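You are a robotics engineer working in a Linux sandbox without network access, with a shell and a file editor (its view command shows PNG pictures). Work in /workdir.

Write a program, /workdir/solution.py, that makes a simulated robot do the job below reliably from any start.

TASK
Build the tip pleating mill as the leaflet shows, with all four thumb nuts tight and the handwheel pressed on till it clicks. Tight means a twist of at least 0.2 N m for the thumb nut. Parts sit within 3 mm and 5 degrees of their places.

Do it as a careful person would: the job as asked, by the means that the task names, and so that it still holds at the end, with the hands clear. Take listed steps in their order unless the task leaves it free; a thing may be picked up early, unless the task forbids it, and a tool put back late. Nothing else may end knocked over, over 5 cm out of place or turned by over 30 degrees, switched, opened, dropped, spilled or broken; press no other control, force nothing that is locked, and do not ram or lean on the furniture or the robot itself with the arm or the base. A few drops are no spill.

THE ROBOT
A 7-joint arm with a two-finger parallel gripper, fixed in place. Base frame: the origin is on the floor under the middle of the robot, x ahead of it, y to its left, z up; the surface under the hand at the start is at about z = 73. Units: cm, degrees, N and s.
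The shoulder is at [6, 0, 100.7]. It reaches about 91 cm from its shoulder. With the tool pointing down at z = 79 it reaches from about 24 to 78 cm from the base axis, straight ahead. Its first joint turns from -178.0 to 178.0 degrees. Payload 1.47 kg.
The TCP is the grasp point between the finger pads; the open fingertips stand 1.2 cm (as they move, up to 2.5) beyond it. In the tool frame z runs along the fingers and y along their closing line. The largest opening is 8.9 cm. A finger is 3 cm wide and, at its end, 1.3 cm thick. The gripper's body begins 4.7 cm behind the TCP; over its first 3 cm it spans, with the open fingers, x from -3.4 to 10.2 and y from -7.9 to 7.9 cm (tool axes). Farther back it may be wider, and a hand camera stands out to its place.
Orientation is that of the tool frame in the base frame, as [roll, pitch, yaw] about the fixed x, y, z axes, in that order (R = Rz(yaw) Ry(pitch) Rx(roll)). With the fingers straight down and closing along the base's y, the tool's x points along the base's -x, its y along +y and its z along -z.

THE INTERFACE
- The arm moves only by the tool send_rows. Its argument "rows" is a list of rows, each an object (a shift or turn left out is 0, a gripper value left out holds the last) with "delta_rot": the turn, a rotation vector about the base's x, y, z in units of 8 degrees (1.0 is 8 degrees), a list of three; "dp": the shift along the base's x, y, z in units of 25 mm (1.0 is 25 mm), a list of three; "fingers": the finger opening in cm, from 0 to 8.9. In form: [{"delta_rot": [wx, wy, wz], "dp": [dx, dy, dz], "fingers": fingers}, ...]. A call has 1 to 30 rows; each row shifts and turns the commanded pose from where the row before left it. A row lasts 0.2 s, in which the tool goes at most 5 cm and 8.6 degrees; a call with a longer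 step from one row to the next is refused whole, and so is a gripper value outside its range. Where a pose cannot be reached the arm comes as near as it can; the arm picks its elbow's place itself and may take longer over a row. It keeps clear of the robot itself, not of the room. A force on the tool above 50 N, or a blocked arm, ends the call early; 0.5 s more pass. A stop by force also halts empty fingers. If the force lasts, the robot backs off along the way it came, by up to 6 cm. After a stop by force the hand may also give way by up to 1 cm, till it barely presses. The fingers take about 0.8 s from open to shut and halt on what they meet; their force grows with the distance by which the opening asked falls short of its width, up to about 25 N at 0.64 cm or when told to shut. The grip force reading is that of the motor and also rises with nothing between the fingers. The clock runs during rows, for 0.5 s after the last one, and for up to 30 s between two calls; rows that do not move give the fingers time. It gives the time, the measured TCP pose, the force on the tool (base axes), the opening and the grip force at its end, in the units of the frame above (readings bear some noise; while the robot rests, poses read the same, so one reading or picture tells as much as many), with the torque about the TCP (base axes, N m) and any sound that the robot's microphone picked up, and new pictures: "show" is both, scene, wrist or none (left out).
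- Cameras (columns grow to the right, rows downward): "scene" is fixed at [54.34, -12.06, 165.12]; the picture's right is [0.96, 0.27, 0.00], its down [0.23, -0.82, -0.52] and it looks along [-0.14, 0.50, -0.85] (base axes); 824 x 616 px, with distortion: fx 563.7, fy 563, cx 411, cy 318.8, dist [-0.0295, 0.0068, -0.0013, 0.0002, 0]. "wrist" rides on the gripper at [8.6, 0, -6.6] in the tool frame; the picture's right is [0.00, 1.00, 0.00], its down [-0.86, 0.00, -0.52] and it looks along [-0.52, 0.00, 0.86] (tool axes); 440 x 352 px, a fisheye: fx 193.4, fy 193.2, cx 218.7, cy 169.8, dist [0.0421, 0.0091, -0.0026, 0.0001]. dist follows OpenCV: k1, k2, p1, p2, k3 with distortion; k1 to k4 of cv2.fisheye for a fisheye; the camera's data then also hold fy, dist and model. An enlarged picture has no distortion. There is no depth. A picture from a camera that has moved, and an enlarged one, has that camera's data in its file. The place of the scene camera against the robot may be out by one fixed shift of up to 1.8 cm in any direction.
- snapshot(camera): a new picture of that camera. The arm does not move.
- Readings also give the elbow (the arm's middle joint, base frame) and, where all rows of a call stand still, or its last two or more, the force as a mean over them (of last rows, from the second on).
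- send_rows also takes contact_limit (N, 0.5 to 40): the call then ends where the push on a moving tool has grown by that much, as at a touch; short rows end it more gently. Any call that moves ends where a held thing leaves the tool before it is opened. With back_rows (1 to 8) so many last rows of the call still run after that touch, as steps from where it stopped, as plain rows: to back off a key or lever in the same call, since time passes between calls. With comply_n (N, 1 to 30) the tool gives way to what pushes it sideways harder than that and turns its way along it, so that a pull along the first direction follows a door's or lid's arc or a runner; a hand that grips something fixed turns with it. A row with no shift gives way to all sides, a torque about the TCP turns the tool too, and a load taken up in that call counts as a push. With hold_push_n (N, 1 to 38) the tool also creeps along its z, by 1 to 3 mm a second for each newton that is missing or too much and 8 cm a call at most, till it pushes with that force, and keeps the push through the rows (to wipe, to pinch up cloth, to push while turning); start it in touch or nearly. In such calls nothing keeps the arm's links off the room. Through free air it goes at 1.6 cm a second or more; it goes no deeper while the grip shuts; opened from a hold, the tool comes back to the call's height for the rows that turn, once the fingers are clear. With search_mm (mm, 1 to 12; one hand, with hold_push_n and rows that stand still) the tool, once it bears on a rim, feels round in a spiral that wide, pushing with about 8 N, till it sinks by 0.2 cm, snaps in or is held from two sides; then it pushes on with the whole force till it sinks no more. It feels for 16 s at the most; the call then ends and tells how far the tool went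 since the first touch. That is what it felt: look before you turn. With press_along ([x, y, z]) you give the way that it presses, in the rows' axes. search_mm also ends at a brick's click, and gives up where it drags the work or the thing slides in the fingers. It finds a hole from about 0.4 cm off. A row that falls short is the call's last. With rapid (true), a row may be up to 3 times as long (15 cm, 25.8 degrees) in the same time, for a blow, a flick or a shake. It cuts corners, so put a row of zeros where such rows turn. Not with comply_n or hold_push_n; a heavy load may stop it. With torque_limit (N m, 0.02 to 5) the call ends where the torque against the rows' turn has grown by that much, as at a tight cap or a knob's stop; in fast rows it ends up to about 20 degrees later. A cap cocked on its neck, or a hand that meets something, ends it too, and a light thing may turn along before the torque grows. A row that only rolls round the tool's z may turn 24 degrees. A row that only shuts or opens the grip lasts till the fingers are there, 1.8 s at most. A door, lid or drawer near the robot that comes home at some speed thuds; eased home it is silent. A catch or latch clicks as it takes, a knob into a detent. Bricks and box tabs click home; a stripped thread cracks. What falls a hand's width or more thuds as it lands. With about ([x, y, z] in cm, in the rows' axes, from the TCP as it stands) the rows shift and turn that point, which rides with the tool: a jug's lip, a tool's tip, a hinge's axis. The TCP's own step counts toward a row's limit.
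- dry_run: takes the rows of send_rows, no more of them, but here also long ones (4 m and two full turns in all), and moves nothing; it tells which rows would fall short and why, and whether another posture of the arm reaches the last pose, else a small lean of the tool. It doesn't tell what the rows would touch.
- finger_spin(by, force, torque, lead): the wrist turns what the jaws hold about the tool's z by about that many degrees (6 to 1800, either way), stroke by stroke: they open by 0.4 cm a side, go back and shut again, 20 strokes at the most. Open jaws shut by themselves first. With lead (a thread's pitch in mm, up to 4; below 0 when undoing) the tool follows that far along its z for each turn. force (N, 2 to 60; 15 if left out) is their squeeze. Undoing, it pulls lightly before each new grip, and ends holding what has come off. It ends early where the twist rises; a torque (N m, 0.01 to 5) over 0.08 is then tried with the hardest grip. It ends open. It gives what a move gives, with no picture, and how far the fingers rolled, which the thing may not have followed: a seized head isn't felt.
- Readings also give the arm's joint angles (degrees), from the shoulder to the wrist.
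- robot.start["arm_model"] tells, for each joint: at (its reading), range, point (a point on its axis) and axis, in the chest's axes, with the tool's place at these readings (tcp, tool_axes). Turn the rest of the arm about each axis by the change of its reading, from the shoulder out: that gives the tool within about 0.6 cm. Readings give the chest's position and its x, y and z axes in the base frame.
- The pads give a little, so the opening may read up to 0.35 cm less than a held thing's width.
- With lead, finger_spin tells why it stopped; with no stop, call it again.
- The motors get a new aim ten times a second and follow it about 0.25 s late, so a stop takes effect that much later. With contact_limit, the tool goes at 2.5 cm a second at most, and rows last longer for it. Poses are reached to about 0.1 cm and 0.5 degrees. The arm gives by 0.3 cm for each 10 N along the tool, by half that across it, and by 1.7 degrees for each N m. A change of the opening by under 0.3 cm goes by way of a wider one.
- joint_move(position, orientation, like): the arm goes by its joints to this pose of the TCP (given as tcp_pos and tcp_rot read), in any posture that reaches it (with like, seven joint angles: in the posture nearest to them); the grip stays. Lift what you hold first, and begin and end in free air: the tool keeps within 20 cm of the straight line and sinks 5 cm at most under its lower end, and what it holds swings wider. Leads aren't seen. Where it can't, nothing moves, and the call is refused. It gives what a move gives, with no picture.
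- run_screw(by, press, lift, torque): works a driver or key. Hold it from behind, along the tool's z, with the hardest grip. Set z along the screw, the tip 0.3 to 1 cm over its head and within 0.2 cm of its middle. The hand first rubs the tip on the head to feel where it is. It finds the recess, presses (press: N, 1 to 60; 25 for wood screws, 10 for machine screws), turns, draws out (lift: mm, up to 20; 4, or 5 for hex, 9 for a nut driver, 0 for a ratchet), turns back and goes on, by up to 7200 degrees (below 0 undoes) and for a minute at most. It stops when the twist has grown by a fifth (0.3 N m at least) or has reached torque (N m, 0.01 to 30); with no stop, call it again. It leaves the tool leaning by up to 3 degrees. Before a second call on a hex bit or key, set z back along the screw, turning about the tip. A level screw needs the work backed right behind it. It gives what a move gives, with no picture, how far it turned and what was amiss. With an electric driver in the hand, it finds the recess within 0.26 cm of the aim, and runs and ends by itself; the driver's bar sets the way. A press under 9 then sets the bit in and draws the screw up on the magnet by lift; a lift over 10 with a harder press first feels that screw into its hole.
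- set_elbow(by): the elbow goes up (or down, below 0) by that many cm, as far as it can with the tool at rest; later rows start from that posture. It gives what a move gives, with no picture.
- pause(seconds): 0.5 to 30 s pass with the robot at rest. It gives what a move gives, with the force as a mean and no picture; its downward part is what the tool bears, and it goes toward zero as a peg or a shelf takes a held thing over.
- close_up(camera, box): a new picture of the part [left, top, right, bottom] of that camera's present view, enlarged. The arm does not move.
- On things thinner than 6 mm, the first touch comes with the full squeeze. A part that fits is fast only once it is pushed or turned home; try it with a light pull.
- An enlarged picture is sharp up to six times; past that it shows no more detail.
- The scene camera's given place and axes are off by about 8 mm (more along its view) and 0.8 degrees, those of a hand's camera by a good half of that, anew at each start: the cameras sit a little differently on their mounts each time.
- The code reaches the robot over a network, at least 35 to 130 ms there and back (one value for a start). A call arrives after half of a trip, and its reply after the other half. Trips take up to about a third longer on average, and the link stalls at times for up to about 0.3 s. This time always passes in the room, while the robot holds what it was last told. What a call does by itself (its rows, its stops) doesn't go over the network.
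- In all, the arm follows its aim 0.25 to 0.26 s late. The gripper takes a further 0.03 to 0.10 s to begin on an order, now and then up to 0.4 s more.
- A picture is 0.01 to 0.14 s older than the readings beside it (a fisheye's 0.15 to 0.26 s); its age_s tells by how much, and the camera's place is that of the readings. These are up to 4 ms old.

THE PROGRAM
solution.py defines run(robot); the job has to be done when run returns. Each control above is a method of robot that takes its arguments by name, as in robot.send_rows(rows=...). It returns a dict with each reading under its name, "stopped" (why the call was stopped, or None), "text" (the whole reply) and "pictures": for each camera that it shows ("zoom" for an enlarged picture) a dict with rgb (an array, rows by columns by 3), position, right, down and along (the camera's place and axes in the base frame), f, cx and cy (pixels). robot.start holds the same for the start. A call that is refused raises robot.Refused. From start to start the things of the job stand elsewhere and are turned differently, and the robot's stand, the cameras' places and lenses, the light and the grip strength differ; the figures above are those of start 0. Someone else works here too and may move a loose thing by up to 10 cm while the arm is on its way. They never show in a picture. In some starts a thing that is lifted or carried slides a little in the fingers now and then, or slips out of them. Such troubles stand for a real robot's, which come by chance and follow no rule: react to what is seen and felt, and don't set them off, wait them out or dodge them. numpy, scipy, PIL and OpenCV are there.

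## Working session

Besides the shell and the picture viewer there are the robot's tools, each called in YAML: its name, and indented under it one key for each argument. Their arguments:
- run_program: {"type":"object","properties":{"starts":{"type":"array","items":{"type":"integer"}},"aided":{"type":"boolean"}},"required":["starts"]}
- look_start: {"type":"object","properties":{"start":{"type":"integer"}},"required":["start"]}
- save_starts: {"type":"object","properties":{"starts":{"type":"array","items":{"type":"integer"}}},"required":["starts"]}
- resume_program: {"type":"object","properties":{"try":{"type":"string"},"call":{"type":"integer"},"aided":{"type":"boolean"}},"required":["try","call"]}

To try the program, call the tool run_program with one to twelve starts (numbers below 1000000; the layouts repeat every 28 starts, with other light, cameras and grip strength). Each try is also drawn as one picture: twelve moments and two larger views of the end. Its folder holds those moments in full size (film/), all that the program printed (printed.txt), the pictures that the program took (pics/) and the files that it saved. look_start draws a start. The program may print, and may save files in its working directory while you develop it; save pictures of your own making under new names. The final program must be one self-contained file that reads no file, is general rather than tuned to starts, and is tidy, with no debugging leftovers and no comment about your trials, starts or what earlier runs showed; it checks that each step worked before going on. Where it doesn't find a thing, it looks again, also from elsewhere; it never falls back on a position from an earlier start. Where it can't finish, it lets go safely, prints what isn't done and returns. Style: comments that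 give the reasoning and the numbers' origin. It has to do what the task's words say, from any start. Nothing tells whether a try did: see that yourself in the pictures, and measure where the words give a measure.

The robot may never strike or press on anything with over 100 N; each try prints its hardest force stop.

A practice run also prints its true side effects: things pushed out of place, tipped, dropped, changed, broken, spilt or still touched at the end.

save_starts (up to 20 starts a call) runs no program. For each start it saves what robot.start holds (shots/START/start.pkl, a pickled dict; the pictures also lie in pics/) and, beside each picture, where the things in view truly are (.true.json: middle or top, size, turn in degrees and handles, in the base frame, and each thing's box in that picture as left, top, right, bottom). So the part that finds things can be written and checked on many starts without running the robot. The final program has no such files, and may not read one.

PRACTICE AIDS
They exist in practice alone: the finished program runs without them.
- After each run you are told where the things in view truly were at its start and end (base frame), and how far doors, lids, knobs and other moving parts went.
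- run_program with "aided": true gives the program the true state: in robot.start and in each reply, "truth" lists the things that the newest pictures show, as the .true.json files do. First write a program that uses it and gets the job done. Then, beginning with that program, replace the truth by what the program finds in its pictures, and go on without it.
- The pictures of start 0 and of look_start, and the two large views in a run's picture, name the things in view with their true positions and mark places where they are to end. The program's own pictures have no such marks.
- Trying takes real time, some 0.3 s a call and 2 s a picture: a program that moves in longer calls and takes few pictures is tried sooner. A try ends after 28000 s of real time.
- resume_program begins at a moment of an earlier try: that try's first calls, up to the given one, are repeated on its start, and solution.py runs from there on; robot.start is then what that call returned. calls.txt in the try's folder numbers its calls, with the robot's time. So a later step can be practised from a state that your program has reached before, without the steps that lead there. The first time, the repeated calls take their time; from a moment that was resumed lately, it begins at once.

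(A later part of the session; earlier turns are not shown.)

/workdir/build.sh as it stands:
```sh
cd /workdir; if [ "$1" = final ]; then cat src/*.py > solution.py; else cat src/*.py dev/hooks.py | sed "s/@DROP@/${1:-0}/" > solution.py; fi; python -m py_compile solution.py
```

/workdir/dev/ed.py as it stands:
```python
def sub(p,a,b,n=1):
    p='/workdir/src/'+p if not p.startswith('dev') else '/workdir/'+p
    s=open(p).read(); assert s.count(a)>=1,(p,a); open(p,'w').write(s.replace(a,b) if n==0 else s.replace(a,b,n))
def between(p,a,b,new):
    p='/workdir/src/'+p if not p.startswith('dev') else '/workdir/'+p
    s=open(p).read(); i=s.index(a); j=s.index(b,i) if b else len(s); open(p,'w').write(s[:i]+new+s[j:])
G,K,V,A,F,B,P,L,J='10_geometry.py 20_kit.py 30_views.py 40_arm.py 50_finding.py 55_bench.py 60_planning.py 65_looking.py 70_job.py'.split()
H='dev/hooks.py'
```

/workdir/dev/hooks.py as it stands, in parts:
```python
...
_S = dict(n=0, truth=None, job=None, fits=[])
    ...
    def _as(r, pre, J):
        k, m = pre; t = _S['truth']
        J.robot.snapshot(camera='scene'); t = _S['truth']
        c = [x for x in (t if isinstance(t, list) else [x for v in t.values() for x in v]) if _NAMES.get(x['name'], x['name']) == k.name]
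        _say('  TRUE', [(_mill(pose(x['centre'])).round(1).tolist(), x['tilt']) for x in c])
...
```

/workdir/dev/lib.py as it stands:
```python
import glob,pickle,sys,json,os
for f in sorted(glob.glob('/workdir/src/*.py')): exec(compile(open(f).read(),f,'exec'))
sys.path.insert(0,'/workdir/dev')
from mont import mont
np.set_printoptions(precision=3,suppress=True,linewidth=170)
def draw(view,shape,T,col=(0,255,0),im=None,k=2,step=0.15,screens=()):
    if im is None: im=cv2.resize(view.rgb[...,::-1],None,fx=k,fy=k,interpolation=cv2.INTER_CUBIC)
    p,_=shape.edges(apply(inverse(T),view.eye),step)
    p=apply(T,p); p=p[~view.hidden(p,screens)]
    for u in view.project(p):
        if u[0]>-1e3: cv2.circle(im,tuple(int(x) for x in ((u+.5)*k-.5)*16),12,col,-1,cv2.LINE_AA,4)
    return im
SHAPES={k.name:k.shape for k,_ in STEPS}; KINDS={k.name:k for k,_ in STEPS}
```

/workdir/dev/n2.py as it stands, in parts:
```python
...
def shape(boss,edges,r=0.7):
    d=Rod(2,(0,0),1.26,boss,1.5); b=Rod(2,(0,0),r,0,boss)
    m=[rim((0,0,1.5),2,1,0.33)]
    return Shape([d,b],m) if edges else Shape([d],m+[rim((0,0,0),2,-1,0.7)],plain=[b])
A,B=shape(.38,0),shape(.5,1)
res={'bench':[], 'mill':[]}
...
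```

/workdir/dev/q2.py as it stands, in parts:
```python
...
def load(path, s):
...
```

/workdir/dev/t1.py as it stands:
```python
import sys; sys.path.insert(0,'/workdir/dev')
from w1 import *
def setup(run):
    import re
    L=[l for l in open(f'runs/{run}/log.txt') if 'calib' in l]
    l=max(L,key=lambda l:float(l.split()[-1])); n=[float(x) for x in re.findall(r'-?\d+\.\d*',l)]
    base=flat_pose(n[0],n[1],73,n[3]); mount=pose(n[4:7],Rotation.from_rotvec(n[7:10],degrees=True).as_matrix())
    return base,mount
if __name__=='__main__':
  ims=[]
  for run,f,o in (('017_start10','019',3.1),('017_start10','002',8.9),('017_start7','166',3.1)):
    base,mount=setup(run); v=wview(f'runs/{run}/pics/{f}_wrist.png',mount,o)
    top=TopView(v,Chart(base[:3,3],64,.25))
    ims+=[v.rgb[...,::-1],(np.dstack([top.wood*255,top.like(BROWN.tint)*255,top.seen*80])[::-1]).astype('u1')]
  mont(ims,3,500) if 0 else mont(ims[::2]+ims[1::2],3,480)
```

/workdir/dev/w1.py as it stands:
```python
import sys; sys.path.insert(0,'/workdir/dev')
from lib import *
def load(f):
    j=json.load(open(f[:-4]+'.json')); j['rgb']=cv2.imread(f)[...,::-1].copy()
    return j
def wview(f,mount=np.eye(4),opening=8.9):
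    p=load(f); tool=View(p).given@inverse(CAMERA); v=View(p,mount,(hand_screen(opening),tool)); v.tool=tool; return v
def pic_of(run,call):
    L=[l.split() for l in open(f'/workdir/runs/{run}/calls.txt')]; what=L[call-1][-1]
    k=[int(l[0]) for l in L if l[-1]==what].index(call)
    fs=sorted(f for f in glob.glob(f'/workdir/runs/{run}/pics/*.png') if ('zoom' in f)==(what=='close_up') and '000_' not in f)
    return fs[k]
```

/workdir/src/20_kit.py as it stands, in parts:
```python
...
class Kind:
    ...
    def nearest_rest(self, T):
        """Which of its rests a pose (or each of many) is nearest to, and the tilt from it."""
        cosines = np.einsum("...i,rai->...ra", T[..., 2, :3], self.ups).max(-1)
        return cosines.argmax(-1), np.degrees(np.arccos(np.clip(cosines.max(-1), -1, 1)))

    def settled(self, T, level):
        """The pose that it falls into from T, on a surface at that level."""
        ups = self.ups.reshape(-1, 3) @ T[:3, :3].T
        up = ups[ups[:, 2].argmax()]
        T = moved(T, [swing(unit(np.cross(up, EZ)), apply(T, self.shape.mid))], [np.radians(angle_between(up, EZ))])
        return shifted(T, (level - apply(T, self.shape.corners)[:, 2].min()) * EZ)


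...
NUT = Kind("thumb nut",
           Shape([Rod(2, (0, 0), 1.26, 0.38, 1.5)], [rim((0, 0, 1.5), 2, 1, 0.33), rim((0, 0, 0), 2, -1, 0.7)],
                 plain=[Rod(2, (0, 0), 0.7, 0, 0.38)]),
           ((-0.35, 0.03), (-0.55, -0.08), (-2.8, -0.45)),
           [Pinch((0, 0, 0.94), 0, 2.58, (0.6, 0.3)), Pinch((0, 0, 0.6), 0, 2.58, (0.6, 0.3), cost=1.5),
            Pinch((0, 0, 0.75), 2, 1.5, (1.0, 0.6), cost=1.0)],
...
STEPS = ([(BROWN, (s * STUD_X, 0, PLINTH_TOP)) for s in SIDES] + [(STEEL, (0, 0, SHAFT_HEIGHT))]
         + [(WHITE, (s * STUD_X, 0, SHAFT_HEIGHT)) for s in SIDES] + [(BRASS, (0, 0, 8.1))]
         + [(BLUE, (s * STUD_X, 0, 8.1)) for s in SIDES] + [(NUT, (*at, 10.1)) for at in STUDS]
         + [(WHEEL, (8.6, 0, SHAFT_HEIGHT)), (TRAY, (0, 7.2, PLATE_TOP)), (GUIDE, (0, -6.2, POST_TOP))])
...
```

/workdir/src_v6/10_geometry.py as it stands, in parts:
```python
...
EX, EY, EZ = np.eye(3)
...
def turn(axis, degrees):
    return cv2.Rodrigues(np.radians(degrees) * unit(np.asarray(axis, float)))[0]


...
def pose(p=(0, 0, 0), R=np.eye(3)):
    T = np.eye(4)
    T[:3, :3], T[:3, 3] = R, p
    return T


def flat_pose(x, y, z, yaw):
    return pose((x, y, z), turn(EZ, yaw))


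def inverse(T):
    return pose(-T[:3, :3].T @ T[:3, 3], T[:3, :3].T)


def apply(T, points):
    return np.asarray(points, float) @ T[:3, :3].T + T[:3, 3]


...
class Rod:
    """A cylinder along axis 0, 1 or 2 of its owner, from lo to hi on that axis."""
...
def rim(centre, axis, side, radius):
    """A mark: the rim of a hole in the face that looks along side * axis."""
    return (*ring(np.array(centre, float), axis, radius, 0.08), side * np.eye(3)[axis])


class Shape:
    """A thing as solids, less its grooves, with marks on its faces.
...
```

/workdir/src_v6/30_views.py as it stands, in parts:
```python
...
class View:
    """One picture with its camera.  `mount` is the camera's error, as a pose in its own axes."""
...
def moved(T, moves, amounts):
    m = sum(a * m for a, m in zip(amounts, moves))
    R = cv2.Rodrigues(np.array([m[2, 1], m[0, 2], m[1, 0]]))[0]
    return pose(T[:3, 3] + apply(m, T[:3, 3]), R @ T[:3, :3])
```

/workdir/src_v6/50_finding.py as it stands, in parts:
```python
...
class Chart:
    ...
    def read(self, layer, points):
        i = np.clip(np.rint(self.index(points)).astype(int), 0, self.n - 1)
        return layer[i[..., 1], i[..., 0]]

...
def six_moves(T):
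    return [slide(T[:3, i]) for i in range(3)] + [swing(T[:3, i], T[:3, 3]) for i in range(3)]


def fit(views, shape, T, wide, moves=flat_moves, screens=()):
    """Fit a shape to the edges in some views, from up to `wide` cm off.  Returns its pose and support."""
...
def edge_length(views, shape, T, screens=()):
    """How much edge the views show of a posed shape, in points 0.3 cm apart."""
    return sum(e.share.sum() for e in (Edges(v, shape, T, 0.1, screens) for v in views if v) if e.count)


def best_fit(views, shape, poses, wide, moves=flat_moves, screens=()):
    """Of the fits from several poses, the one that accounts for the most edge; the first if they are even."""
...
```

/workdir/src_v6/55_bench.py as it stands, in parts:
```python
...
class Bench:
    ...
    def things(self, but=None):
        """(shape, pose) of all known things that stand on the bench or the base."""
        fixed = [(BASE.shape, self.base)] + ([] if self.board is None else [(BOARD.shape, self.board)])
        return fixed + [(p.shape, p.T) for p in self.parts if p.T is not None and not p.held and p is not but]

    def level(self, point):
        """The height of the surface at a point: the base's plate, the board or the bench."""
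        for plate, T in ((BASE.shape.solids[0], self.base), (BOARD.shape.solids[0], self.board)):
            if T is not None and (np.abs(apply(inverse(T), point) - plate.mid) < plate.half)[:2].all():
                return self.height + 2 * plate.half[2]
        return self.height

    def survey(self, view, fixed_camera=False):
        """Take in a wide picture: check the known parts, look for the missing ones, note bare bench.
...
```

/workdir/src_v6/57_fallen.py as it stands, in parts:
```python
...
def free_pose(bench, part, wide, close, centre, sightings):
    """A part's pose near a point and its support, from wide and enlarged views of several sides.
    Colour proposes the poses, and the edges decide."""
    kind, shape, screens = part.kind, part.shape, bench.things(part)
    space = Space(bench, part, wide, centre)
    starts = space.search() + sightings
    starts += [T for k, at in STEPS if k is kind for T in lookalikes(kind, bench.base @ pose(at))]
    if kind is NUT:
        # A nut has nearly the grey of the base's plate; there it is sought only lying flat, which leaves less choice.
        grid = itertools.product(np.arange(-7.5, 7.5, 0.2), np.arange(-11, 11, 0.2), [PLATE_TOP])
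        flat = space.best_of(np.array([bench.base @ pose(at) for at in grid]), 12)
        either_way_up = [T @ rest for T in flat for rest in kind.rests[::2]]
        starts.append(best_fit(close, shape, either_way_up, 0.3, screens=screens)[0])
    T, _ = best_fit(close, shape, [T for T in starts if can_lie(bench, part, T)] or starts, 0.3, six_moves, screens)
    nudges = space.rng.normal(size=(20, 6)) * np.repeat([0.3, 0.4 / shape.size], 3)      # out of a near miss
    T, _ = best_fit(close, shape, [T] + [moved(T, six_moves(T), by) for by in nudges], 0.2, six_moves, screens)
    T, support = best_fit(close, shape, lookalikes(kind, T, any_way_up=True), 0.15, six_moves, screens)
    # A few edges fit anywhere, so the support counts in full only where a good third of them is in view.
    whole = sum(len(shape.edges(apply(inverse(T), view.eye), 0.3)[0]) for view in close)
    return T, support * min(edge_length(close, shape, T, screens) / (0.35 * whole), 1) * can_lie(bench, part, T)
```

```bash
cd /workdir; cat > dev/n3.py <<'E'
import sys,time; sys.path.insert(0,'/workdir/dev')
from t1 import *
run='038_start225'; base,mount=setup(run); sh=np.array([6,0,100.7])
sets=[[440,443,446,451],[458,461,464,467],[473,476,480,483]]
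b=Bench(base,sh)
for p,(k,at) in list(zip(b.parts,STEPS))[:8]: p.T=base@pose(at); p.placed=True
for S in sets:
    wide=[wview(f'runs/{run}/pics/{n-1}_wrist.png',mount) for n in S]; close=[View(load(f'runs/{run}/pics/{n}_zoom.png'),mount) for n in S]
    for v in wide: b.survey(v)
    for q in b.parts[8:12]: q.T=None
    p=b.parts[8]; p.fell=True; t=time.time()
    T,s=free_pose(b,p,wide,close,apply(base,(-16,14,3)),[])
    print(apply(inverse(base)@T,NUT.shape.mid),T[:3,2],NUT.nearest_rest(T),'%.2f'%s,'%.1fs'%(time.time()-t))
E
python dev/n3.py; python - <<'E'
exec(open('dev/ed.py').read())
sub('57_fallen.py','''    T, _ = best_fit(close, shape, [T] + [moved(T, six_moves(T), by) for by in nudges], 0.2, six_moves, screens)
''','''    starts = [T] + [moved(T, six_moves(T), by) for by in nudges]
    if kind is NUT:
        # Colour tells where so small a thing is, but hardly which way it faces when it stands on its rim.
        middle = apply(T, shape.mid)
        starts += [kind.settled(flat_pose(*middle, yaw) @ pose(R=turn(EX, 90)) @ pose(-shape.mid), bench.level(middle))
                   for yaw in range(0, 360, 30)]
    T, _ = best_fit(close, shape, starts, 0.2, six_moves, screens)
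''')
E
python dev/n3.py
```

```text
[-15.756  14.144   1.109] [ 0.343 -0.535 -0.772] (np.int64(2), np.float64(39.42524825408648)) 0.41 23.4s
[-15.876  14.474   0.87 ] [-0.55  -0.314 -0.774] (np.int64(2), np.float64(39.286940108159925)) 0.40 22.1s
[-15.525  14.296   1.206] [ 0.28  -0.021 -0.96 ] (np.int64(2), np.float64(16.30011980279606)) 0.40 21.6s
[-15.756  14.144   1.109] [ 0.343 -0.535 -0.772] (np.int64(2), np.float64(39.42524825408648)) 0.41 24.6s
[-15.876  14.474   0.87 ] [-0.55  -0.314 -0.774] (np.int64(2), np.float64(39.286940108159925)) 0.40 23.3s
[-15.525  14.296   1.206] [ 0.28  -0.021 -0.96 ] (np.int64(2), np.float64(16.30011980279606)) 0.40 23.6s
```

```bash
cd /workdir; cat >> dev/n3.py <<'E'
    middle=apply(T,NUT.shape.mid)
    for yaw in range(0,360,30):
        U=NUT.settled(flat_pose(*middle, yaw) @ pose(R=turn(EX, 90)) @ pose(-NUT.shape.mid), b.level(middle))
        W,s=fit(close,NUT.shape,U,0.2,six_moves,b.things(p))
        print(yaw,U[:3,2],apply(inverse(base)@U,NUT.shape.mid),W[:3,2],'%.2f'%s,'%.0f'%edge_length(close,NUT.shape,W,b.things(p)))
    break
E
python dev/n3.py; grep -n "^def \|^class \|^from\|^import" dev/lib.py dev/w1.py; sed -n '/def moved/,$p' src/30_views.py
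```

```text
[-15.756  14.144   1.109] [ 0.343 -0.535 -0.772] (np.int64(2), np.float64(39.42524825408648)) 0.41 22.8s
0 [ 0. -1.  0.] [-15.756  14.144   1.26 ] [ 0.115 -0.993 -0.017] 0.33 129
30 [ 0.5   -0.866  0.   ] [-15.756  14.144   1.26 ] [ 0.561 -0.828  0.017] 0.55 129
60 [ 0.866 -0.5    0.   ] [-15.756  14.144   1.26 ] [ 0.682 -0.726  0.089] 0.37 145
90 [ 1. -0.  0.] [-15.756  14.144   1.26 ] [ 0.981 -0.191  0.012] 0.31 129
120 [0.866 0.5   0.   ] [-15.756  14.144   1.26 ] [0.838 0.546 0.004] 0.37 129
150 [0.5   0.866 0.   ] [-15.756  14.144   1.26 ] [0.62  0.78  0.079] 0.31 144
180 [0. 1. 0.] [-15.756  14.144   1.26 ] [-0.371  0.914  0.162] 0.35 174
210 [-0.5    0.866  0.   ] [-15.756  14.144   1.26 ] [-0.546  0.825  0.148] 0.52 164
240 [-0.866  0.5    0.   ] [-15.756  14.144   1.26 ] [-0.771  0.636  0.03 ] 0.38 148
270 [-1.  0.  0.] [-15.756  14.144   1.26 ] [-0.986 -0.007 -0.164] 0.33 168
300 [-0.866 -0.5    0.   ] [-15.756  14.144   1.26 ] [-0.909 -0.377  0.176] 0.34 165
330 [-0.5   -0.866  0.   ] [-15.756  14.144   1.26 ] [-0.329 -0.931  0.157] 0.30 155
dev/lib.py:1:import glob,pickle,sys,json,os
dev/lib.py:4:from mont import mont
dev/lib.py:6:def draw(view,shape,T,col=(0,255,0),im=None,k=2,step=0.15,screens=()):
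dev/w1.py:1:import sys; sys.path.insert(0,'/workdir/dev')
dev/w1.py:2:from lib import *
dev/w1.py:3:def load(f):
dev/w1.py:6:def wview(f,mount=np.eye(4),opening=8.9):
dev/w1.py:8:def pic_of(run,call):
def moved(T, moves, amounts):
    m = sum(a * m for a, m in zip(amounts, moves))
    R = cv2.Rodrigues(np.array([m[2, 1], m[0, 2], m[1, 0]]))[0]
    return pose(T[:3, 3] + apply(m, T[:3, 3]), R @ T[:3, :3])
```

```bash
cd /workdir; cat > dev/n3.py <<'E'
import sys,time; sys.path.insert(0,'/workdir/dev')
from t1 import *
run='038_start225'; base,mount=setup(run); sh=np.array([6,0,100.7])
boss=float(sys.argv[1]); both=int(sys.argv[2])
NUT.shape=Shape([Rod(2,(0,0),1.26,boss,1.5),Rod(2,(0,0),.7,0,boss)],[rim((0,0,1.5),2,1,0.33)]+[rim((0,0,0),2,-1,0.33)]*both)
sets=[([440,443,446,451],(-16,14)),([458,461,464,467],(-16,14)),([473,476,480,483],(-16,14)),([412,415,418,421],(0,8)),([500,503,506,509],(-16,14))]
b=Bench(base,sh)
for p,(k,at) in list(zip(b.parts,STEPS))[:8]: p.T=base@pose(at); p.placed=True
for S,c in sets:
    wide=[wview(f'runs/{run}/pics/{n-1}_wrist.png',mount) for n in S]; close=[View(load(f'runs/{run}/pics/{n}_zoom.png'),mount) for n in S]
    for v in wide: b.survey(v)
    for q in b.parts[8:12]: q.T=None
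    p=b.parts[8]; p.fell=True; t=time.time()
    T,s=free_pose(b,p,wide,close,apply(base,(*c,3)),[])
    print(sys.argv[1:],apply(inverse(base)@T,NUT.shape.mid),T[:3,2],'rest %d tilt %.0f'%NUT.nearest_rest(T),'%.2f'%s,'%.1fs'%(time.time()-t))
E
(python dev/n3.py 0.5 1; python dev/n3.py 0.45 1) > /tmp/a.txt 2>&1 & (python dev/n3.py 0.5 0;  python dev/n3.py 0.38 1) > /tmp/b.txt 2>&1; wait; cat /tmp/a.txt /tmp/b.txt
```

```text
['0.5', '1'] [-15.851  14.069   1.167] [ 0.581 -0.814 -0.002] rest 1 tilt 0 0.61 26.1s
['0.5', '1'] [-15.867  14.072   1.175] [ 0.578 -0.816  0.003] rest 1 tilt 1 0.61 25.2s
['0.5', '1'] [-15.855  14.077   1.166] [ 0.582 -0.813 -0.001] rest 1 tilt 7 0.62 22.1s
['0.5', '1'] [ 5.092 17.585  0.667] [ 0.002 -0.003 -1.   ] rest 2 tilt 0 0.60 26.6s
['0.5', '1'] [-16.783  13.257   0.755] [ 0.001 -0.003  1.   ] rest 0 tilt 0 0.67 25.8s
['0.45', '1'] [-15.835  14.081   1.151] [ 0.578 -0.816 -0.003] rest 1 tilt 5 0.61 28.3s
['0.45', '1'] [-15.851  14.084   1.169] [ 0.581 -0.814 -0.01 ] rest 1 tilt 5 0.61 28.1s
['0.45', '1'] [-15.839  14.089   1.159] [ 0.579 -0.815 -0.001] rest 1 tilt 1 0.61 27.7s
['0.45', '1'] [ 5.091 17.584  0.646] [-0.006  0.004 -1.   ] rest 2 tilt 0 0.59 29.6s
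['0.45', '1'] [-16.787  13.255   0.758] [ 0.002 -0.006  1.   ] rest 0 tilt 0 0.67 28.3s
['0.5', '0'] [-15.851  14.069   1.168] [ 0.581 -0.814 -0.002] rest 1 tilt 0 0.61 24.1s
['0.5', '0'] [-15.867  14.072   1.175] [ 0.578 -0.816  0.003] rest 1 tilt 1 0.61 23.5s
['0.5', '0'] [-15.855  14.077   1.166] [ 0.582 -0.813 -0.001] rest 1 tilt 7 0.62 23.5s
['0.5', '0'] [ 5.092 17.587  0.658] [ 0.007 -0.01  -1.   ] rest 2 tilt 1 0.60 27.2s
['0.5', '0'] [-16.783  13.257   0.755] [ 0.001 -0.003  1.   ] rest 0 tilt 0 0.67 28.4s
['0.38', '1'] [-15.815  14.097   1.138] [ 0.569 -0.822 -0.009] rest 1 tilt 1 0.56 27.3s
['0.38', '1'] [-15.835  14.095   1.145] [ 0.575 -0.818 -0.016] rest 1 tilt 7 0.57 28.3s
['0.38', '1'] [-15.824  14.101   1.144] [ 0.575 -0.818 -0.01 ] rest 1 tilt 4 0.58 26.7s
['0.38', '1'] [ 5.09  17.582  0.625] [-0.019  0.015 -1.   ] rest 2 tilt 1 0.57 30.0s
['0.38', '1'] [-16.78   13.26    0.762] [ 0.    -0.003  1.   ] rest 0 tilt 0 0.67 29.3s
```

```bash
cd /workdir; python - <<'E'
exec(open('dev/ed.py').read())
sub(K,'''           Shape([Rod(2, (0, 0), 1.26, 0.38, 1.5)], [rim((0, 0, 1.5), 2, 1, 0.33), rim((0, 0, 0), 2, -1, 0.7)],
                 plain=[Rod(2, (0, 0), 0.7, 0, 0.38)]),
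''','''           Shape([Rod(2, (0, 0), 1.26, 0.45, 1.5), Rod(2, (0, 0), 0.7, 0, 0.45)],
                 [rim((0, 0, 1.5), 2, 1, 0.33), rim((0, 0, 0), 2, -1, 0.33)]),
''')
E
sed -i 's/A,B=shape(.38,0),shape(.5,1)/A,B=shape(.38,0),NUT.shape/' dev/n2.py; python dev/n2.py; awk 'length>120 {print FILENAME": "FNR}' src/*; cat src/50_finding.py | sed -n '1,140p'
```

```text
bench 64 mean [ 0.664  0.676 -0.026 -0.026  0.     0.   ] min [ 0.538  0.576 -0.22  -0.222  0.     0.   ] sd [0.04  0.037 0.091 0.09  0.    0.   ] diff -6.497439964523962e-05
mill 40 mean [0.667 0.684 0.02  0.035 0.032 0.055] min [ 0.585  0.602 -0.072 -0.031 -0.065 -0.028] sd [0.037 0.037 0.044 0.035 0.049 0.04 ] diff 0.014857752418001908


# ----------------------------------------------------------------------------
# Finding things by colour and outline
# ----------------------------------------------------------------------------
class Chart:
    """A square grid on the bench."""

    def __init__(self, centre, half, cell):
        self.cell, self.n = cell, int(2 * half / cell)
        self.corner = np.array(centre, float) - [half, half, 0]
        self.points = self.point(np.dstack(np.meshgrid(np.arange(self.n), np.arange(self.n))))

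    def point(self, index):
        index = np.asarray(index, float)
        return self.corner + self.cell * np.concatenate([index, np.zeros_like(index[..., :1])], -1)

    def index(self, points):
        return (points[..., :2] - self.corner[:2]) / self.cell

    def read(self, layer, points):
        i = np.clip(np.rint(self.index(points)).astype(int), 0, self.n - 1)
        return layer[i[..., 1], i[..., 0]]

    def disc(self, radius):
        return cv2.getStructuringElement(cv2.MORPH_ELLIPSE, (2 * int(round(radius / self.cell)) + 1,) * 2)


def blurred(layer, sigma):
    """A wide Gaussian blur, done at a coarser scale for speed."""
    k = max(1, int(sigma / 3))
    small = cv2.resize(layer.astype(np.float32), None, fx=1 / k, fy=1 / k, interpolation=cv2.INTER_AREA)
    return cv2.resize(cv2.GaussianBlur(small, (0, 0), sigma / k), layer.shape[1::-1])


class TopView:
    """A picture laid flat on the chart, its colours taken against those of the bench's wood.

    A tint is (log R/G, log G/B, log G).  Less the wood's tint nearby, it hardly
    changes with the light or the camera's colour cast.  `on_bench` marks cells that are
    known to lie on the bench; it keeps the cream leaflet from being taken for the wood.
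    """

    def __init__(self, view, chart, on_bench=True):
        self.view, self.chart = view, chart
        px, sight = view.project(chart.points), view.eye - chart.points
        behind_hand = view.hidden(chart.points[::4, ::4].reshape(-1, 3)).reshape(px[::4, ::4].shape[:2])
        behind_hand = cv2.resize(cv2.dilate(behind_hand.astype(np.uint8), np.ones((3, 3))), px.shape[1::-1])
        self.seen = view.inside(px, 2) & (behind_hand == 0) & (unit(sight)[..., 2] > 0.3)
        rgb = view.colours(px)
        log, (red_clipped, green_clipped) = np.log(rgb + 6), np.moveaxis(rgb[..., :2] > 248, -1, 0)
        tint = np.dstack([log[..., 0] - log[..., 1], log[..., 1] - log[..., 2], log[..., 1]])
        usual = self.usual_wood(tint, red_clipped, (on_bench + 0.01) / np.linalg.norm(sight, axis=-1) ** 3)
        # In strong light the wood's red is clipped, then its green.  They are put back as the wood would have them.
        green_lost = green_clipped * np.maximum(usual[1] - tint[..., 1], 0)
        tint += green_lost[..., None] * np.float32([-1, 1, 1])
        red_lost = red_clipped * np.maximum(usual[0] - tint[..., 0], 0)
        tint[..., 0] += red_lost
        self.washed_out = rgb[..., 2] > 242
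        self.tint = tint - self.local_wood(tint, usual)
        # What then comes out brighter than the wood nearby is paler instead, as the white blocks are.
        self.tint[..., 1] -= np.where(self.washed_out, green_lost, np.clip(self.tint[..., 2], 0, green_lost))
        self.tint[..., 0] -= np.clip(-0.6 * self.tint[..., 1], 0, red_lost)
        sunlit = self.seen & red_clipped & (self.tint[..., 0] < 0.05) & (np.abs(self.tint[..., 1]) < 0.11)
        self.wood = np.maximum(self.like(WOOD_TINT), sunlit)

    def usual_wood(self, tint, clipped, weight):
        """The wood has the commonest bright warm tint.  Where that is clipped, the wood's shadows give the hue."""
        def commonest(cells):
            counts, a, b = np.histogram2d(*tint[cells][:, :2].T, bins=40, range=[(-0.1, 0.5), (0.1, 0.7)],
                                          weights=weight[cells])
            i, j = np.unravel_index(cv2.GaussianBlur(counts, (0, 0), 1.5).argmax(), counts.shape)
            return cells & (np.abs(tint[..., :2] - [a[i], b[j]]).max(-1) < 0.05)

        usual = np.float32([0.17, 0.27, 5.1])
        warm = self.seen & (tint[..., 0] > -0.02) & (tint[..., 1] > 0.12) & (tint[..., 2] > 4.4)
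        wood = commonest(warm)
        if wood.any():
            usual[2] = np.median(tint[wood, 2])
            if clipped[wood].mean() > 0.3:
                wood = commonest(warm & ~clipped & (tint[..., 2] > usual[2] - 0.35) & (tint[..., 1] > 0.17))
        if wood.any():
            usual[:2] = np.median(tint[wood, :2], axis=0)
        return usual

    def local_wood(self, tint, usual):
        """The wood's tint, followed across light and shade."""
        local = usual
        for sigma in (10, 5):
            wood = self.seen & ~self.washed_out & (np.abs(tint - local) < [0.06, 0.07, 0.4]).all(-1)
            total = blurred(tint * wood[..., None], sigma / self.chart.cell) + 0.02 * local
            local = total / (blurred(wood, sigma / self.chart.cell)[..., None] + 0.02)
        return local

    def like(self, ranges):
        """0 to 1: how well each cell's tint lies in the ranges."""
        lo, hi = np.array(ranges, np.float32).T
        inside = np.minimum(self.tint - lo, hi - self.tint) / np.float32([0.06, 0.08, 0.25])
        return np.clip(inside.min(-1) + 0.5, 0, 1) * self.seen

    def outline(self, shape, T, first=(0, 0), size=None):
        """The cells that a posed shape covers in this view."""
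        mask, eye = np.zeros((size or self.chart.n,) * 2, np.uint8), self.view.eye
        for corners in shape.hulls:
            d = apply(T, corners) - eye
            far = (eye[2] - self.chart.corner[2]) / np.maximum(-d[:, 2:], 1.0)
            cells = self.chart.index(eye + d * far) - first
            cv2.fillConvexPoly(mask, cv2.convexHull(np.rint(cells * 16).astype(np.int32)), 1, shift=4)
        return mask

    def cover(self, things):
        mask = np.zeros_like(self.seen)
        for shape, T in things:
            mask |= self.outline(shape, T) > 0
        return mask


class Search:
    """Looks for one kind of thing in a top view, leaving out the cells that known things cover."""

    def __init__(self, top, kind, covered=False, ground=False):
        self.top, self.kind, self.chart = top, kind, top.chart
        self.open = (top.seen & ~np.asarray(covered)).astype(np.float32)
        self.like = top.like(kind.tint) * self.open * (1 - top.wood)
        self.ground = np.maximum(top.wood, top.washed_out | ground) * self.open
        self.rim = self.chart.disc(0.5 + 0.1 * kind.shape.size)

    def spots(self, where, most):
        """Places in `where` (a mask) that are rich in the thing's colour and poor in it further out."""
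        sigma = 0.4 * self.kind.shape.size / self.chart.cell
        rich = (blurred(self.like, sigma) - blurred(self.like, 2 * sigma)) * where
        rich *= np.minimum(3 * blurred(self.ground, 2 * sigma) / (blurred(self.open, 2 * sigma) + 0.01), 1)
        out = []
        while len(out) < most and rich.max() > 0.03:
            i, j = np.unravel_index(rich.argmax(), rich.shape)
            out.append(self.chart.point((j, i)))
            cv2.circle(rich, (int(j), int(i)), int(2 * sigma), 0, -1)
        return out

    def match(self, poses, reach):
```

```bash
cd /workdir; sh build.sh 0.3
```

```text
(no output)
```

run_program:
  starts: [236,237,238,239,240,241]

```text
start 236: the program ran to its end; ended at 87 s after 33 calls; force stops 0; side effects: none; picture: runs/042_start236/film.png
truly, at the start (base frame, cm): brown bearing block middle [40.7, 51.8, 73.7], turned 62.0 degrees; brown bearing block middle [48.2, 40.5, 73.7], turned 125.0 degrees; white bearing block middle [26.3, 33.6, 74.5], turned 129.0 degrees; white bearing block middle [22.1, 37.4, 74.5], turned 103.0 degrees; blue bearing block middle [32.9, 40.8, 74.0], turned -80.0 degrees; blue bearing block middle [29.3, 28.0, 74.0], turned -44.0 degrees; steel roller middle [66.8, 10.9, 75.3], turned 45.0 degrees; brass roller middle [69.9, 16.2, 75.3], turned 45.0 degrees; feed guide middle [73.4, -9.5, 74.0], turned 169.0 degrees; catch tray middle [24.2, 51.5, 74.5], turned -3.0 degrees; handwheel middle [78.1, 6.9, 76.3], turned -135.0 degrees; thumb nut middle [62.9, 25.7, 73.7], turned -167.0 degrees; thumb nut middle [55.2, 9.5, 73.7], turned 29.0 degrees; thumb nut middle [56.2, 2.0, 73.7], turned -153.0 degrees; thumb nut middle [49.5, 7.4, 73.7], turned -160.0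 degrees
truly, at the end (base frame, cm): brown bearing block middle [40.7, 51.8, 73.7], turned 62.0 degrees; brown bearing block middle [43.4, 25.9, 77.3], turned 135.0 degrees; white bearing block middle [26.3, 33.6, 74.5], turned 129.0 degrees; white bearing block middle [22.1, 37.4, 74.5], turned 103.0 degrees; blue bearing block middle [32.9, 40.8, 74.0], turned -80.0 degrees; blue bearing block middle [29.3, 28.0, 74.0], turned -44.0 degrees; steel roller middle [66.8, 10.9, 75.3], turned 45.0 degrees; brass roller middle [69.9, 16.2, 75.3], turned 45.0 degrees; feed guide middle [73.4, -9.5, 74.0], turned 169.0 degrees; catch tray middle [24.2, 51.5, 74.5], turned -3.0 degrees; handwheel middle [78.1, 6.9, 76.3], turned -135.0 degrees; thumb nut middle [62.9, 25.7, 73.7], turned -167.0 degrees; thumb nut middle [55.2, 9.5, 73.7], turned 29.0 degrees; thumb nut middle [56.2, 2.0, 73.7], turned -153.0 degrees; thumb nut middle [49.5, 7.4, 73.7], turned -160.0 degrees
[30] PUT BACK brown block
[33] solution.py", line 1899, in install
    self.after_slip()
    ~~~~~~~~~~~~~~~^^
  File "solution.py", line 2236, in g
    pre = before(*a, **k) if before else None
          ~~~~~~^^^^^^^^^
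  File "solution.py", line 2351, in <lambda>
    _wrap(Job, 'after_slip', None, lambda J: _as(None, (J.part.kind, None), J))
                                             ~~~^^^^^^^^^^^^^^^^^^^^^^^^^^^^^^
  File "solution.py", line 2349, in _as
    c = [x for x in (t if isinstance(t, list) else [x for v in t.values() for x in v]) if _NAMES.get(x['name'], x['name']) == k.name]
                                                               ^^^^^^^^
AttributeError: 'NoneType' object has no attribute 'values'

steps 0 calls 33 real 153 cpu 30

start 237: the program ran to its end; ended at 115 s after 50 calls; force stops 0; side effects: none; picture: runs/042_start237/film.png
truly, at the start (base frame, cm): brown bearing block middle [27.6, 41.9, 73.7], turned 176.0 degrees; brown bearing block middle [18.4, 53.1, 73.7], turned -2.0 degrees; white bearing block middle [37.2, 75.5, 74.5], turned 142.0 degrees; white bearing block middle [33.1, 54.2, 74.5], turned -169.0 degrees; blue bearing block middle [43.9, 64.4, 74.0], turned -75.0 degrees; blue bearing block middle [51.3, 59.6, 74.0], turned -133.0 degrees; steel roller middle [61.3, 27.4, 75.3], turned 47.0 degrees; brass roller middle [64.3, 32.8, 75.3], turned 47.0 degrees; feed guide middle [63.7, 10.2, 74.0], turned -170.0 degrees; catch tray middle [25.3, 62.3, 74.5], turned 1.0 degrees; handwheel middle [72.8, 23.7, 76.3], turned -133.0 degrees; thumb nut middle [59.7, 19.4, 73.7], turned 158.0 degrees; thumb nut middle [75.0, 10.4, 73.7], turned -116.0 degrees; thumb nut middle [58.2, 60.7, 73.7], turned -56.0 degrees; thumb nut middle [50.0, 23.9, 73.7], turned 4.0 degrees; roller board middle [64.9, 28.3, 73.6], turned -43.0 degrees
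truly, at the end (base frame, cm): brown bearing block middle [43.4, 47.1, 77.3], turned 135.0 degrees; brown bearing block middle [46.2, 45.9, 75.4], turned -135.0 degrees; white bearing block middle [37.2, 75.5, 74.5], turned 142.0 degrees; white bearing block middle [33.1, 54.2, 74.5], turned -169.0 degrees; blue bearing block middle [43.9, 64.4, 74.0], turned -75.0 degrees; blue bearing block middle [51.3, 59.6, 74.0], turned -133.0 degrees; steel roller middle [61.3, 27.4, 75.3], turned 47.0 degrees; brass roller middle [64.3, 32.8, 75.3], turned 47.0 degrees; feed guide middle [63.7, 10.2, 74.0], turned -170.0 degrees; catch tray middle [25.3, 62.3, 74.5], turned 1.0 degrees; handwheel middle [72.8, 23.7, 76.3], turned -133.0 degrees; thumb nut middle [59.7, 19.4, 73.7], turned 158.0 degrees; thumb nut middle [75.0, 10.4, 73.7], turned -116.0 degrees; thumb nut middle [58.2, 60.7, 73.7], turned -56.0 degrees; thumb nut middle [50.0, 23.9, 73.7], turned 4.0 degrees
[18] survey wrist handw[32.  5.]>[31.  4.] missing - 1.7s
[44] PUT BACK brown block
[50] solution.py", line 1899, in install
    self.after_slip()
    ~~~~~~~~~~~~~~~^^
  File "solution.py", line 2236, in g
    pre = before(*a, **k) if before else None
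          ~~~~~~^^^^^^^^^
  File "solution.py", line 2351, in <lambda>
    _wrap(Job, 'after_slip', None, lambda J: _as(None, (J.part.kind, None), J))
                                             ~~~^^^^^^^^^^^^^^^^^^^^^^^^^^^^^^
  File "solution.py", line 2349, in _as
    c = [x for x in (t if isinstance(t, list) else [x for v in t.values() for x in v]) if _NAMES.get(x['name'], x['name']) == k.name]
                                                               ^^^^^^^^
AttributeError: 'NoneType' object has no attribute 'values'

steps 1 calls 50 real 203 cpu 33

start 238: the program ran to its end; ended at 111 s after 44 calls; force stops 0; side effects: none; picture: runs/042_start238/film.png
truly, at the start (base frame, cm): brown bearing block middle [27.1, 49.3, 73.7], turned 60.0 degrees; brown bearing block middle [49.8, 48.4, 73.7], turned 68.0 degrees; white bearing block middle [39.6, 54.4, 74.5], turned -172.0 degrees; white bearing block middle [59.3, 45.1, 74.5], turned -56.0 degrees; blue bearing block middle [32.6, 33.4, 74.0], turned 86.0 degrees; blue bearing block middle [35.1, 45.9, 74.0], turned -26.0 degrees; steel roller middle [66.8, 17.9, 75.3], turned 45.0 degrees; brass roller middle [69.9, 23.3, 75.3], turned 45.0 degrees; feed guide middle [52.1, 13.7, 74.0], turned 68.0 degrees; catch tray middle [35.3, 20.9, 74.5], turned 137.0 degrees; handwheel middle [78.1, 14.0, 76.3], turned -135.0 degrees; thumb nut middle [79.3, 24.4, 73.7], turned 93.0 degrees; thumb nut middle [40.2, 14.9, 73.7], turned 14.0 degrees; thumb nut middle [59.8, -0.1, 73.7], turned -7.0 degrees; thumb nut middle [76.2, 2.8, 73.7], turned 129.0 degrees
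truly, at the end (base frame, cm): brown bearing block middle [31.3, 44.9, 75.0], turned 74.0 degrees; brown bearing block middle [43.4, 32.9, 77.3], turned 135.0 degrees; white bearing block middle [39.6, 54.4, 74.5], turned -172.0 degrees; white bearing block middle [59.3, 45.1, 74.5], turned -56.0 degrees; blue bearing block middle [32.6, 33.4, 74.0], turned 86.0 degrees; blue bearing block middle [35.2, 45.8, 74.0], turned -25.0 degrees; steel roller middle [66.8, 17.9, 75.3], turned 45.0 degrees; brass roller middle [69.9, 23.3, 75.3], turned 45.0 degrees; feed guide middle [52.1, 13.7, 74.0], turned 68.0 degrees; catch tray middle [35.3, 20.9, 74.5], turned 137.0 degrees; handwheel middle [78.1, 14.0, 76.3], turned -135.0 degrees; thumb nut middle [79.3, 24.4, 73.7], turned 93.0 degrees; thumb nut middle [40.2, 14.9, 73.7], turned 14.0 degrees; thumb nut middle [59.8, -0.1, 73.7], turned -7.0 degrees; thumb nut middle [76.2, 2.8, 73.7], turned 129.0 degrees
[18] survey wrist white[-4. 21.]>[-3. 20.] brass[21. 13.]>[20. 12.] missing - 1.4s
[18] survey wrist white[-25.  14.]>[-23.  12.] missing - 1.1s
[41] PUT BACK brown block
[44] solution.py", line 1899, in install
    self.after_slip()
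    ~~~~~~~~~~~~~~~^^
  File "solution.py", line 2236, in g
    pre = before(*a, **k) if before else None
          ~~~~~~^^^^^^^^^
  File "solution.py", line 2351, in <lambda>
    _wrap(Job, 'after_slip', None, lambda J: _as(None, (J.part.kind, None), J))
                                             ~~~^^^^^^^^^^^^^^^^^^^^^^^^^^^^^^
  File "solution.py", line 2349, in _as
    c = [x for x in (t if isinstance(t, list) else [x for v in t.values() for x in v]) if _NAMES.get(x['name'], x['name']) == k.name]
                                                               ^^^^^^^^
AttributeError: 'NoneType' object has no attribute 'values'

steps 1 calls 44 real 205 cpu 34

start 239: the program ran to its end; ended at 89 s after 33 calls; force stops 0; side effects: none; picture: runs/042_start239/film.png
truly, at the start (base frame, cm): brown bearing block middle [57.7, 49.6, 73.7], turned -152.0 degrees; brown bearing block middle [44.5, 61.8, 73.7], turned -60.0 degrees; white bearing block middle [33.3, 49.0, 74.5], turned -157.0 degrees; white bearing block middle [37.6, 38.5, 74.5], turned -35.0 degrees; blue bearing block middle [20.4, 51.6, 74.0], turned 126.0 degrees; blue bearing block middle [49.3, 55.7, 74.0], turned -132.0 degrees; steel roller middle [72.9, 15.7, 75.3], turned 58.0 degrees; brass roller middle [74.7, 21.6, 75.3], turned 58.0 degrees; feed guide middle [63.1, 6.3, 74.0], turned -91.0 degrees; catch tray middle [28.8, 40.6, 74.5], turned -127.0 degrees; handwheel middle [84.8, 14.3, 76.3], turned -122.0 degrees; thumb nut middle [55.1, 20.8, 73.7], turned -98.0 degrees; thumb nut middle [67.7, 34.2, 73.7], turned -155.0 degrees; thumb nut middle [87.6, 26.1, 73.7], turned 47.0 degrees; thumb nut middle [53.1, 15.0, 73.7], turned 82.0 degrees
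truly, at the end (base frame, cm): brown bearing block middle [56.5, 48.4, 73.7], turned -124.0 degrees; brown bearing block middle [44.5, 61.8, 73.7], turned -60.0 degrees; white bearing block middle [33.3, 49.0, 74.5], turned -157.0 degrees; white bearing block middle [37.6, 38.5, 74.5], turned -35.0 degrees; blue bearing block middle [20.4, 51.6, 74.0], turned 126.0 degrees; blue bearing block middle [49.3, 55.7, 74.0], turned -132.0 degrees; steel roller middle [72.9, 15.7, 75.3], turned 58.0 degrees; brass roller middle [74.7, 21.6, 75.3], turned 58.0 degrees; feed guide middle [63.1, 6.3, 74.0], turned -91.0 degrees; catch tray middle [28.8, 40.6, 74.5], turned -127.0 degrees; handwheel middle [84.8, 14.3, 76.3], turned -122.0 degrees; thumb nut middle [55.1, 20.8, 73.7], turned -98.0 degrees; thumb nut middle [67.7, 34.2, 73.7], turned -155.0 degrees; thumb nut middle [87.6, 26.1, 73.7], turned 47.0 degrees; thumb nut middle [53.1, 15.0, 73.7], turned 82.0 degrees
[30] PUT BACK brown block
[33] solution.py", line 1899, in install
    self.after_slip()
    ~~~~~~~~~~~~~~~^^
  File "solution.py", line 2236, in g
    pre = before(*a, **k) if before else None
          ~~~~~~^^^^^^^^^
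  File "solution.py", line 2351, in <lambda>
    _wrap(Job, 'after_slip', None, lambda J: _as(None, (J.part.kind, None), J))
                                             ~~~^^^^^^^^^^^^^^^^^^^^^^^^^^^^^^
  File "solution.py", line 2349, in _as
    c = [x for x in (t if isinstance(t, list) else [x for v in t.values() for x in v]) if _NAMES.get(x['name'], x['name']) == k.name]
                                                               ^^^^^^^^
AttributeError: 'NoneType' object has no attribute 'values'

steps 0 calls 33 real 147 cpu 29

start 240: the program ran to its end; ended at 86 s after 33 calls; force stops 0; side effects: none; picture: runs/042_start240/film.png
truly, at the start (base frame, cm): brown bearing block middle [48.6, 22.1, 73.7], turned -176.0 degrees; brown bearing block middle [10.6, 61.6, 73.7], turned 147.0 degrees; white bearing block middle [31.1, 79.0, 74.5], turned 40.0 degrees; white bearing block middle [31.2, 65.6, 74.5], turned -75.0 degrees; blue bearing block middle [26.1, 58.4, 74.0], turned 47.0 degrees; blue bearing block middle [56.8, 52.1, 74.0], turned 150.0 degrees; steel roller middle [66.3, 26.4, 75.3], turned 48.0 degrees; brass roller middle [69.1, 31.9, 75.3], turned 48.0 degrees; feed guide middle [65.9, 11.7, 74.0], turned 39.0 degrees; catch tray middle [45.6, 59.9, 74.5], turned -153.0 degrees; handwheel middle [77.8, 23.1, 76.3], turned -132.0 degrees; thumb nut middle [55.0, 17.0, 73.7], turned -139.0 degrees; thumb nut middle [29.6, 45.3, 73.7], turned -164.0 degrees; thumb nut middle [36.0, 50.0, 73.7], turned -77.0 degrees; thumb nut middle [83.8, 30.6, 73.7], turned 81.0 degrees
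truly, at the end (base frame, cm): brown bearing block middle [44.4, 21.9, 73.7], turned -55.0 degrees; brown bearing block middle [10.6, 61.6, 73.7], turned 147.0 degrees; white bearing block middle [31.1, 79.0, 74.5], turned 40.0 degrees; white bearing block middle [31.2, 65.6, 74.5], turned -75.0 degrees; blue bearing block middle [26.1, 58.4, 74.0], turned 47.0 degrees; blue bearing block middle [56.8, 52.1, 74.0], turned 150.0 degrees; steel roller middle [66.3, 26.4, 75.3], turned 48.0 degrees; brass roller middle [69.1, 31.9, 75.3], turned 48.0 degrees; feed guide middle [65.9, 11.7, 74.0], turned 39.0 degrees; catch tray middle [45.6, 59.9, 74.5], turned -153.0 degrees; handwheel middle [77.8, 23.1, 76.3], turned -132.0 degrees; thumb nut middle [55.0, 17.0, 73.7], turned -139.0 degrees; thumb nut middle [24.1, 47.4, 73.7], turned -157.0 degrees; thumb nut middle [36.0, 50.0, 73.7], turned -77.0 degrees; thumb nut middle [83.8, 30.6, 73.7], turned 81.0 degrees
[30] PUT BACK brown block
[33] solution.py", line 1899, in install
    self.after_slip()
    ~~~~~~~~~~~~~~~^^
  File "solution.py", line 2236, in g
    pre = before(*a, **k) if before else None
          ~~~~~~^^^^^^^^^
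  File "solution.py", line 2351, in <lambda>
    _wrap(Job, 'after_slip', None, lambda J: _as(None, (J.part.kind, None), J))
                                             ~~~^^^^^^^^^^^^^^^^^^^^^^^^^^^^^^
  File "solution.py", line 2349, in _as
    c = [x for x in (t if isinstance(t, list) else [x for v in t.values() for x in v]) if _NAMES.get(x['name'], x['name']) == k.name]
                                                               ^^^^^^^^
AttributeError: 'NoneType' object has no attribute 'values'

steps 0 calls 33 real 140 cpu 30

start 241: the program ran to its end; ended at 157 s after 67 calls; force stops 0; side effects: none; picture: runs/042_start241/film.png
truly, at the start (base frame, cm): brown bearing block middle [36.6, 61.7, 73.7], turned -149.0 degrees; brown bearing block middle [35.9, 42.3, 73.7], turned 121.0 degrees; white bearing block middle [55.2, 44.9, 74.5], turned -103.0 degrees; white bearing block middle [9.3, 48.4, 74.5], turned 95.0 degrees; blue bearing block middle [50.2, 52.6, 74.0], turned 174.0 degrees; blue bearing block middle [29.6, 35.9, 74.0], turned 19.0 degrees; steel roller middle [72.6, 18.5, 75.3], turned 55.0 degrees; brass roller middle [74.8, 24.2, 75.3], turned 55.0 degrees; feed guide middle [64.1, -2.3, 74.0], turned 89.0 degrees; catch tray middle [28.4, 52.1, 74.5], turned -77.0 degrees; handwheel middle [84.4, 16.4, 76.3], turned -126.0 degrees; thumb nut middle [55.3, 7.9, 73.7], turned 78.0 degrees; thumb nut middle [48.2, 6.1, 73.7], turned -155.0 degrees; thumb nut middle [34.8, 21.1, 73.7], turned 124.0 degrees; thumb nut middle [41.1, 13.5, 73.7], turned -132.0 degrees
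truly, at the end (base frame, cm): brown bearing block middle [51.3, 25.0, 77.3], turned 135.0 degrees; brown bearing block middle [43.4, 33.0, 77.3], turned 135.0 degrees; white bearing block middle [55.2, 44.9, 74.5], turned -103.0 degrees; white bearing block middle [9.3, 48.4, 74.5], turned 95.0 degrees; blue bearing block middle [50.2, 52.6, 74.0], turned 174.0 degrees; blue bearing block middle [29.6, 35.9, 74.0], turned 19.0 degrees; steel roller middle [48.5, 27.9, 78.1], turned 45.0 degrees; brass roller middle [74.8, 24.2, 75.3], turned 55.0 degrees; feed guide middle [64.1, -2.3, 74.0], turned 89.0 degrees; catch tray middle [28.4, 52.1, 74.5], turned -77.0 degrees; handwheel middle [84.4, 16.4, 76.3], turned -126.0 degrees; thumb nut middle [55.3, 7.9, 73.7], turned 78.0 degrees; thumb nut middle [48.2, 6.1, 73.7], turned -155.0 degrees; thumb nut middle [34.8, 21.1, 73.7], turned 124.0 degrees; thumb nut middle [41.1, 13.5, 73.7], turned -132.0 degrees
[61] PUT BACK steel roller
[67] solution.py", line 1899, in install
    self.after_slip()
    ~~~~~~~~~~~~~~~^^
  File "solution.py", line 2236, in g
    pre = before(*a, **k) if before else None
          ~~~~~~^^^^^^^^^
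  File "solution.py", line 2351, in <lambda>
    _wrap(Job, 'after_slip', None, lambda J: _as(None, (J.part.kind, None), J))
                                             ~~~^^^^^^^^^^^^^^^^^^^^^^^^^^^^^^
  File "solution.py", line 2349, in _as
    c = [x for x in (t if isinstance(t, list) else [x for v in t.values() for x in v]) if _NAMES.get(x['name'], x['name']) == k.name]
                                                               ^^^^^^^^
AttributeError: 'NoneType' object has no attribute 'values'

steps 2 calls 67 real 273 cpu 40
```

```bash
cd /workdir; python - <<'E'
exec(open('dev/ed.py').read())
sub(H,"        k, m = pre; t = _S['truth']\n","        k, m = pre; t = _S['truth']\n        if not t: return\n")
E
sh build.sh 0.3
```

```text
(no output)
```

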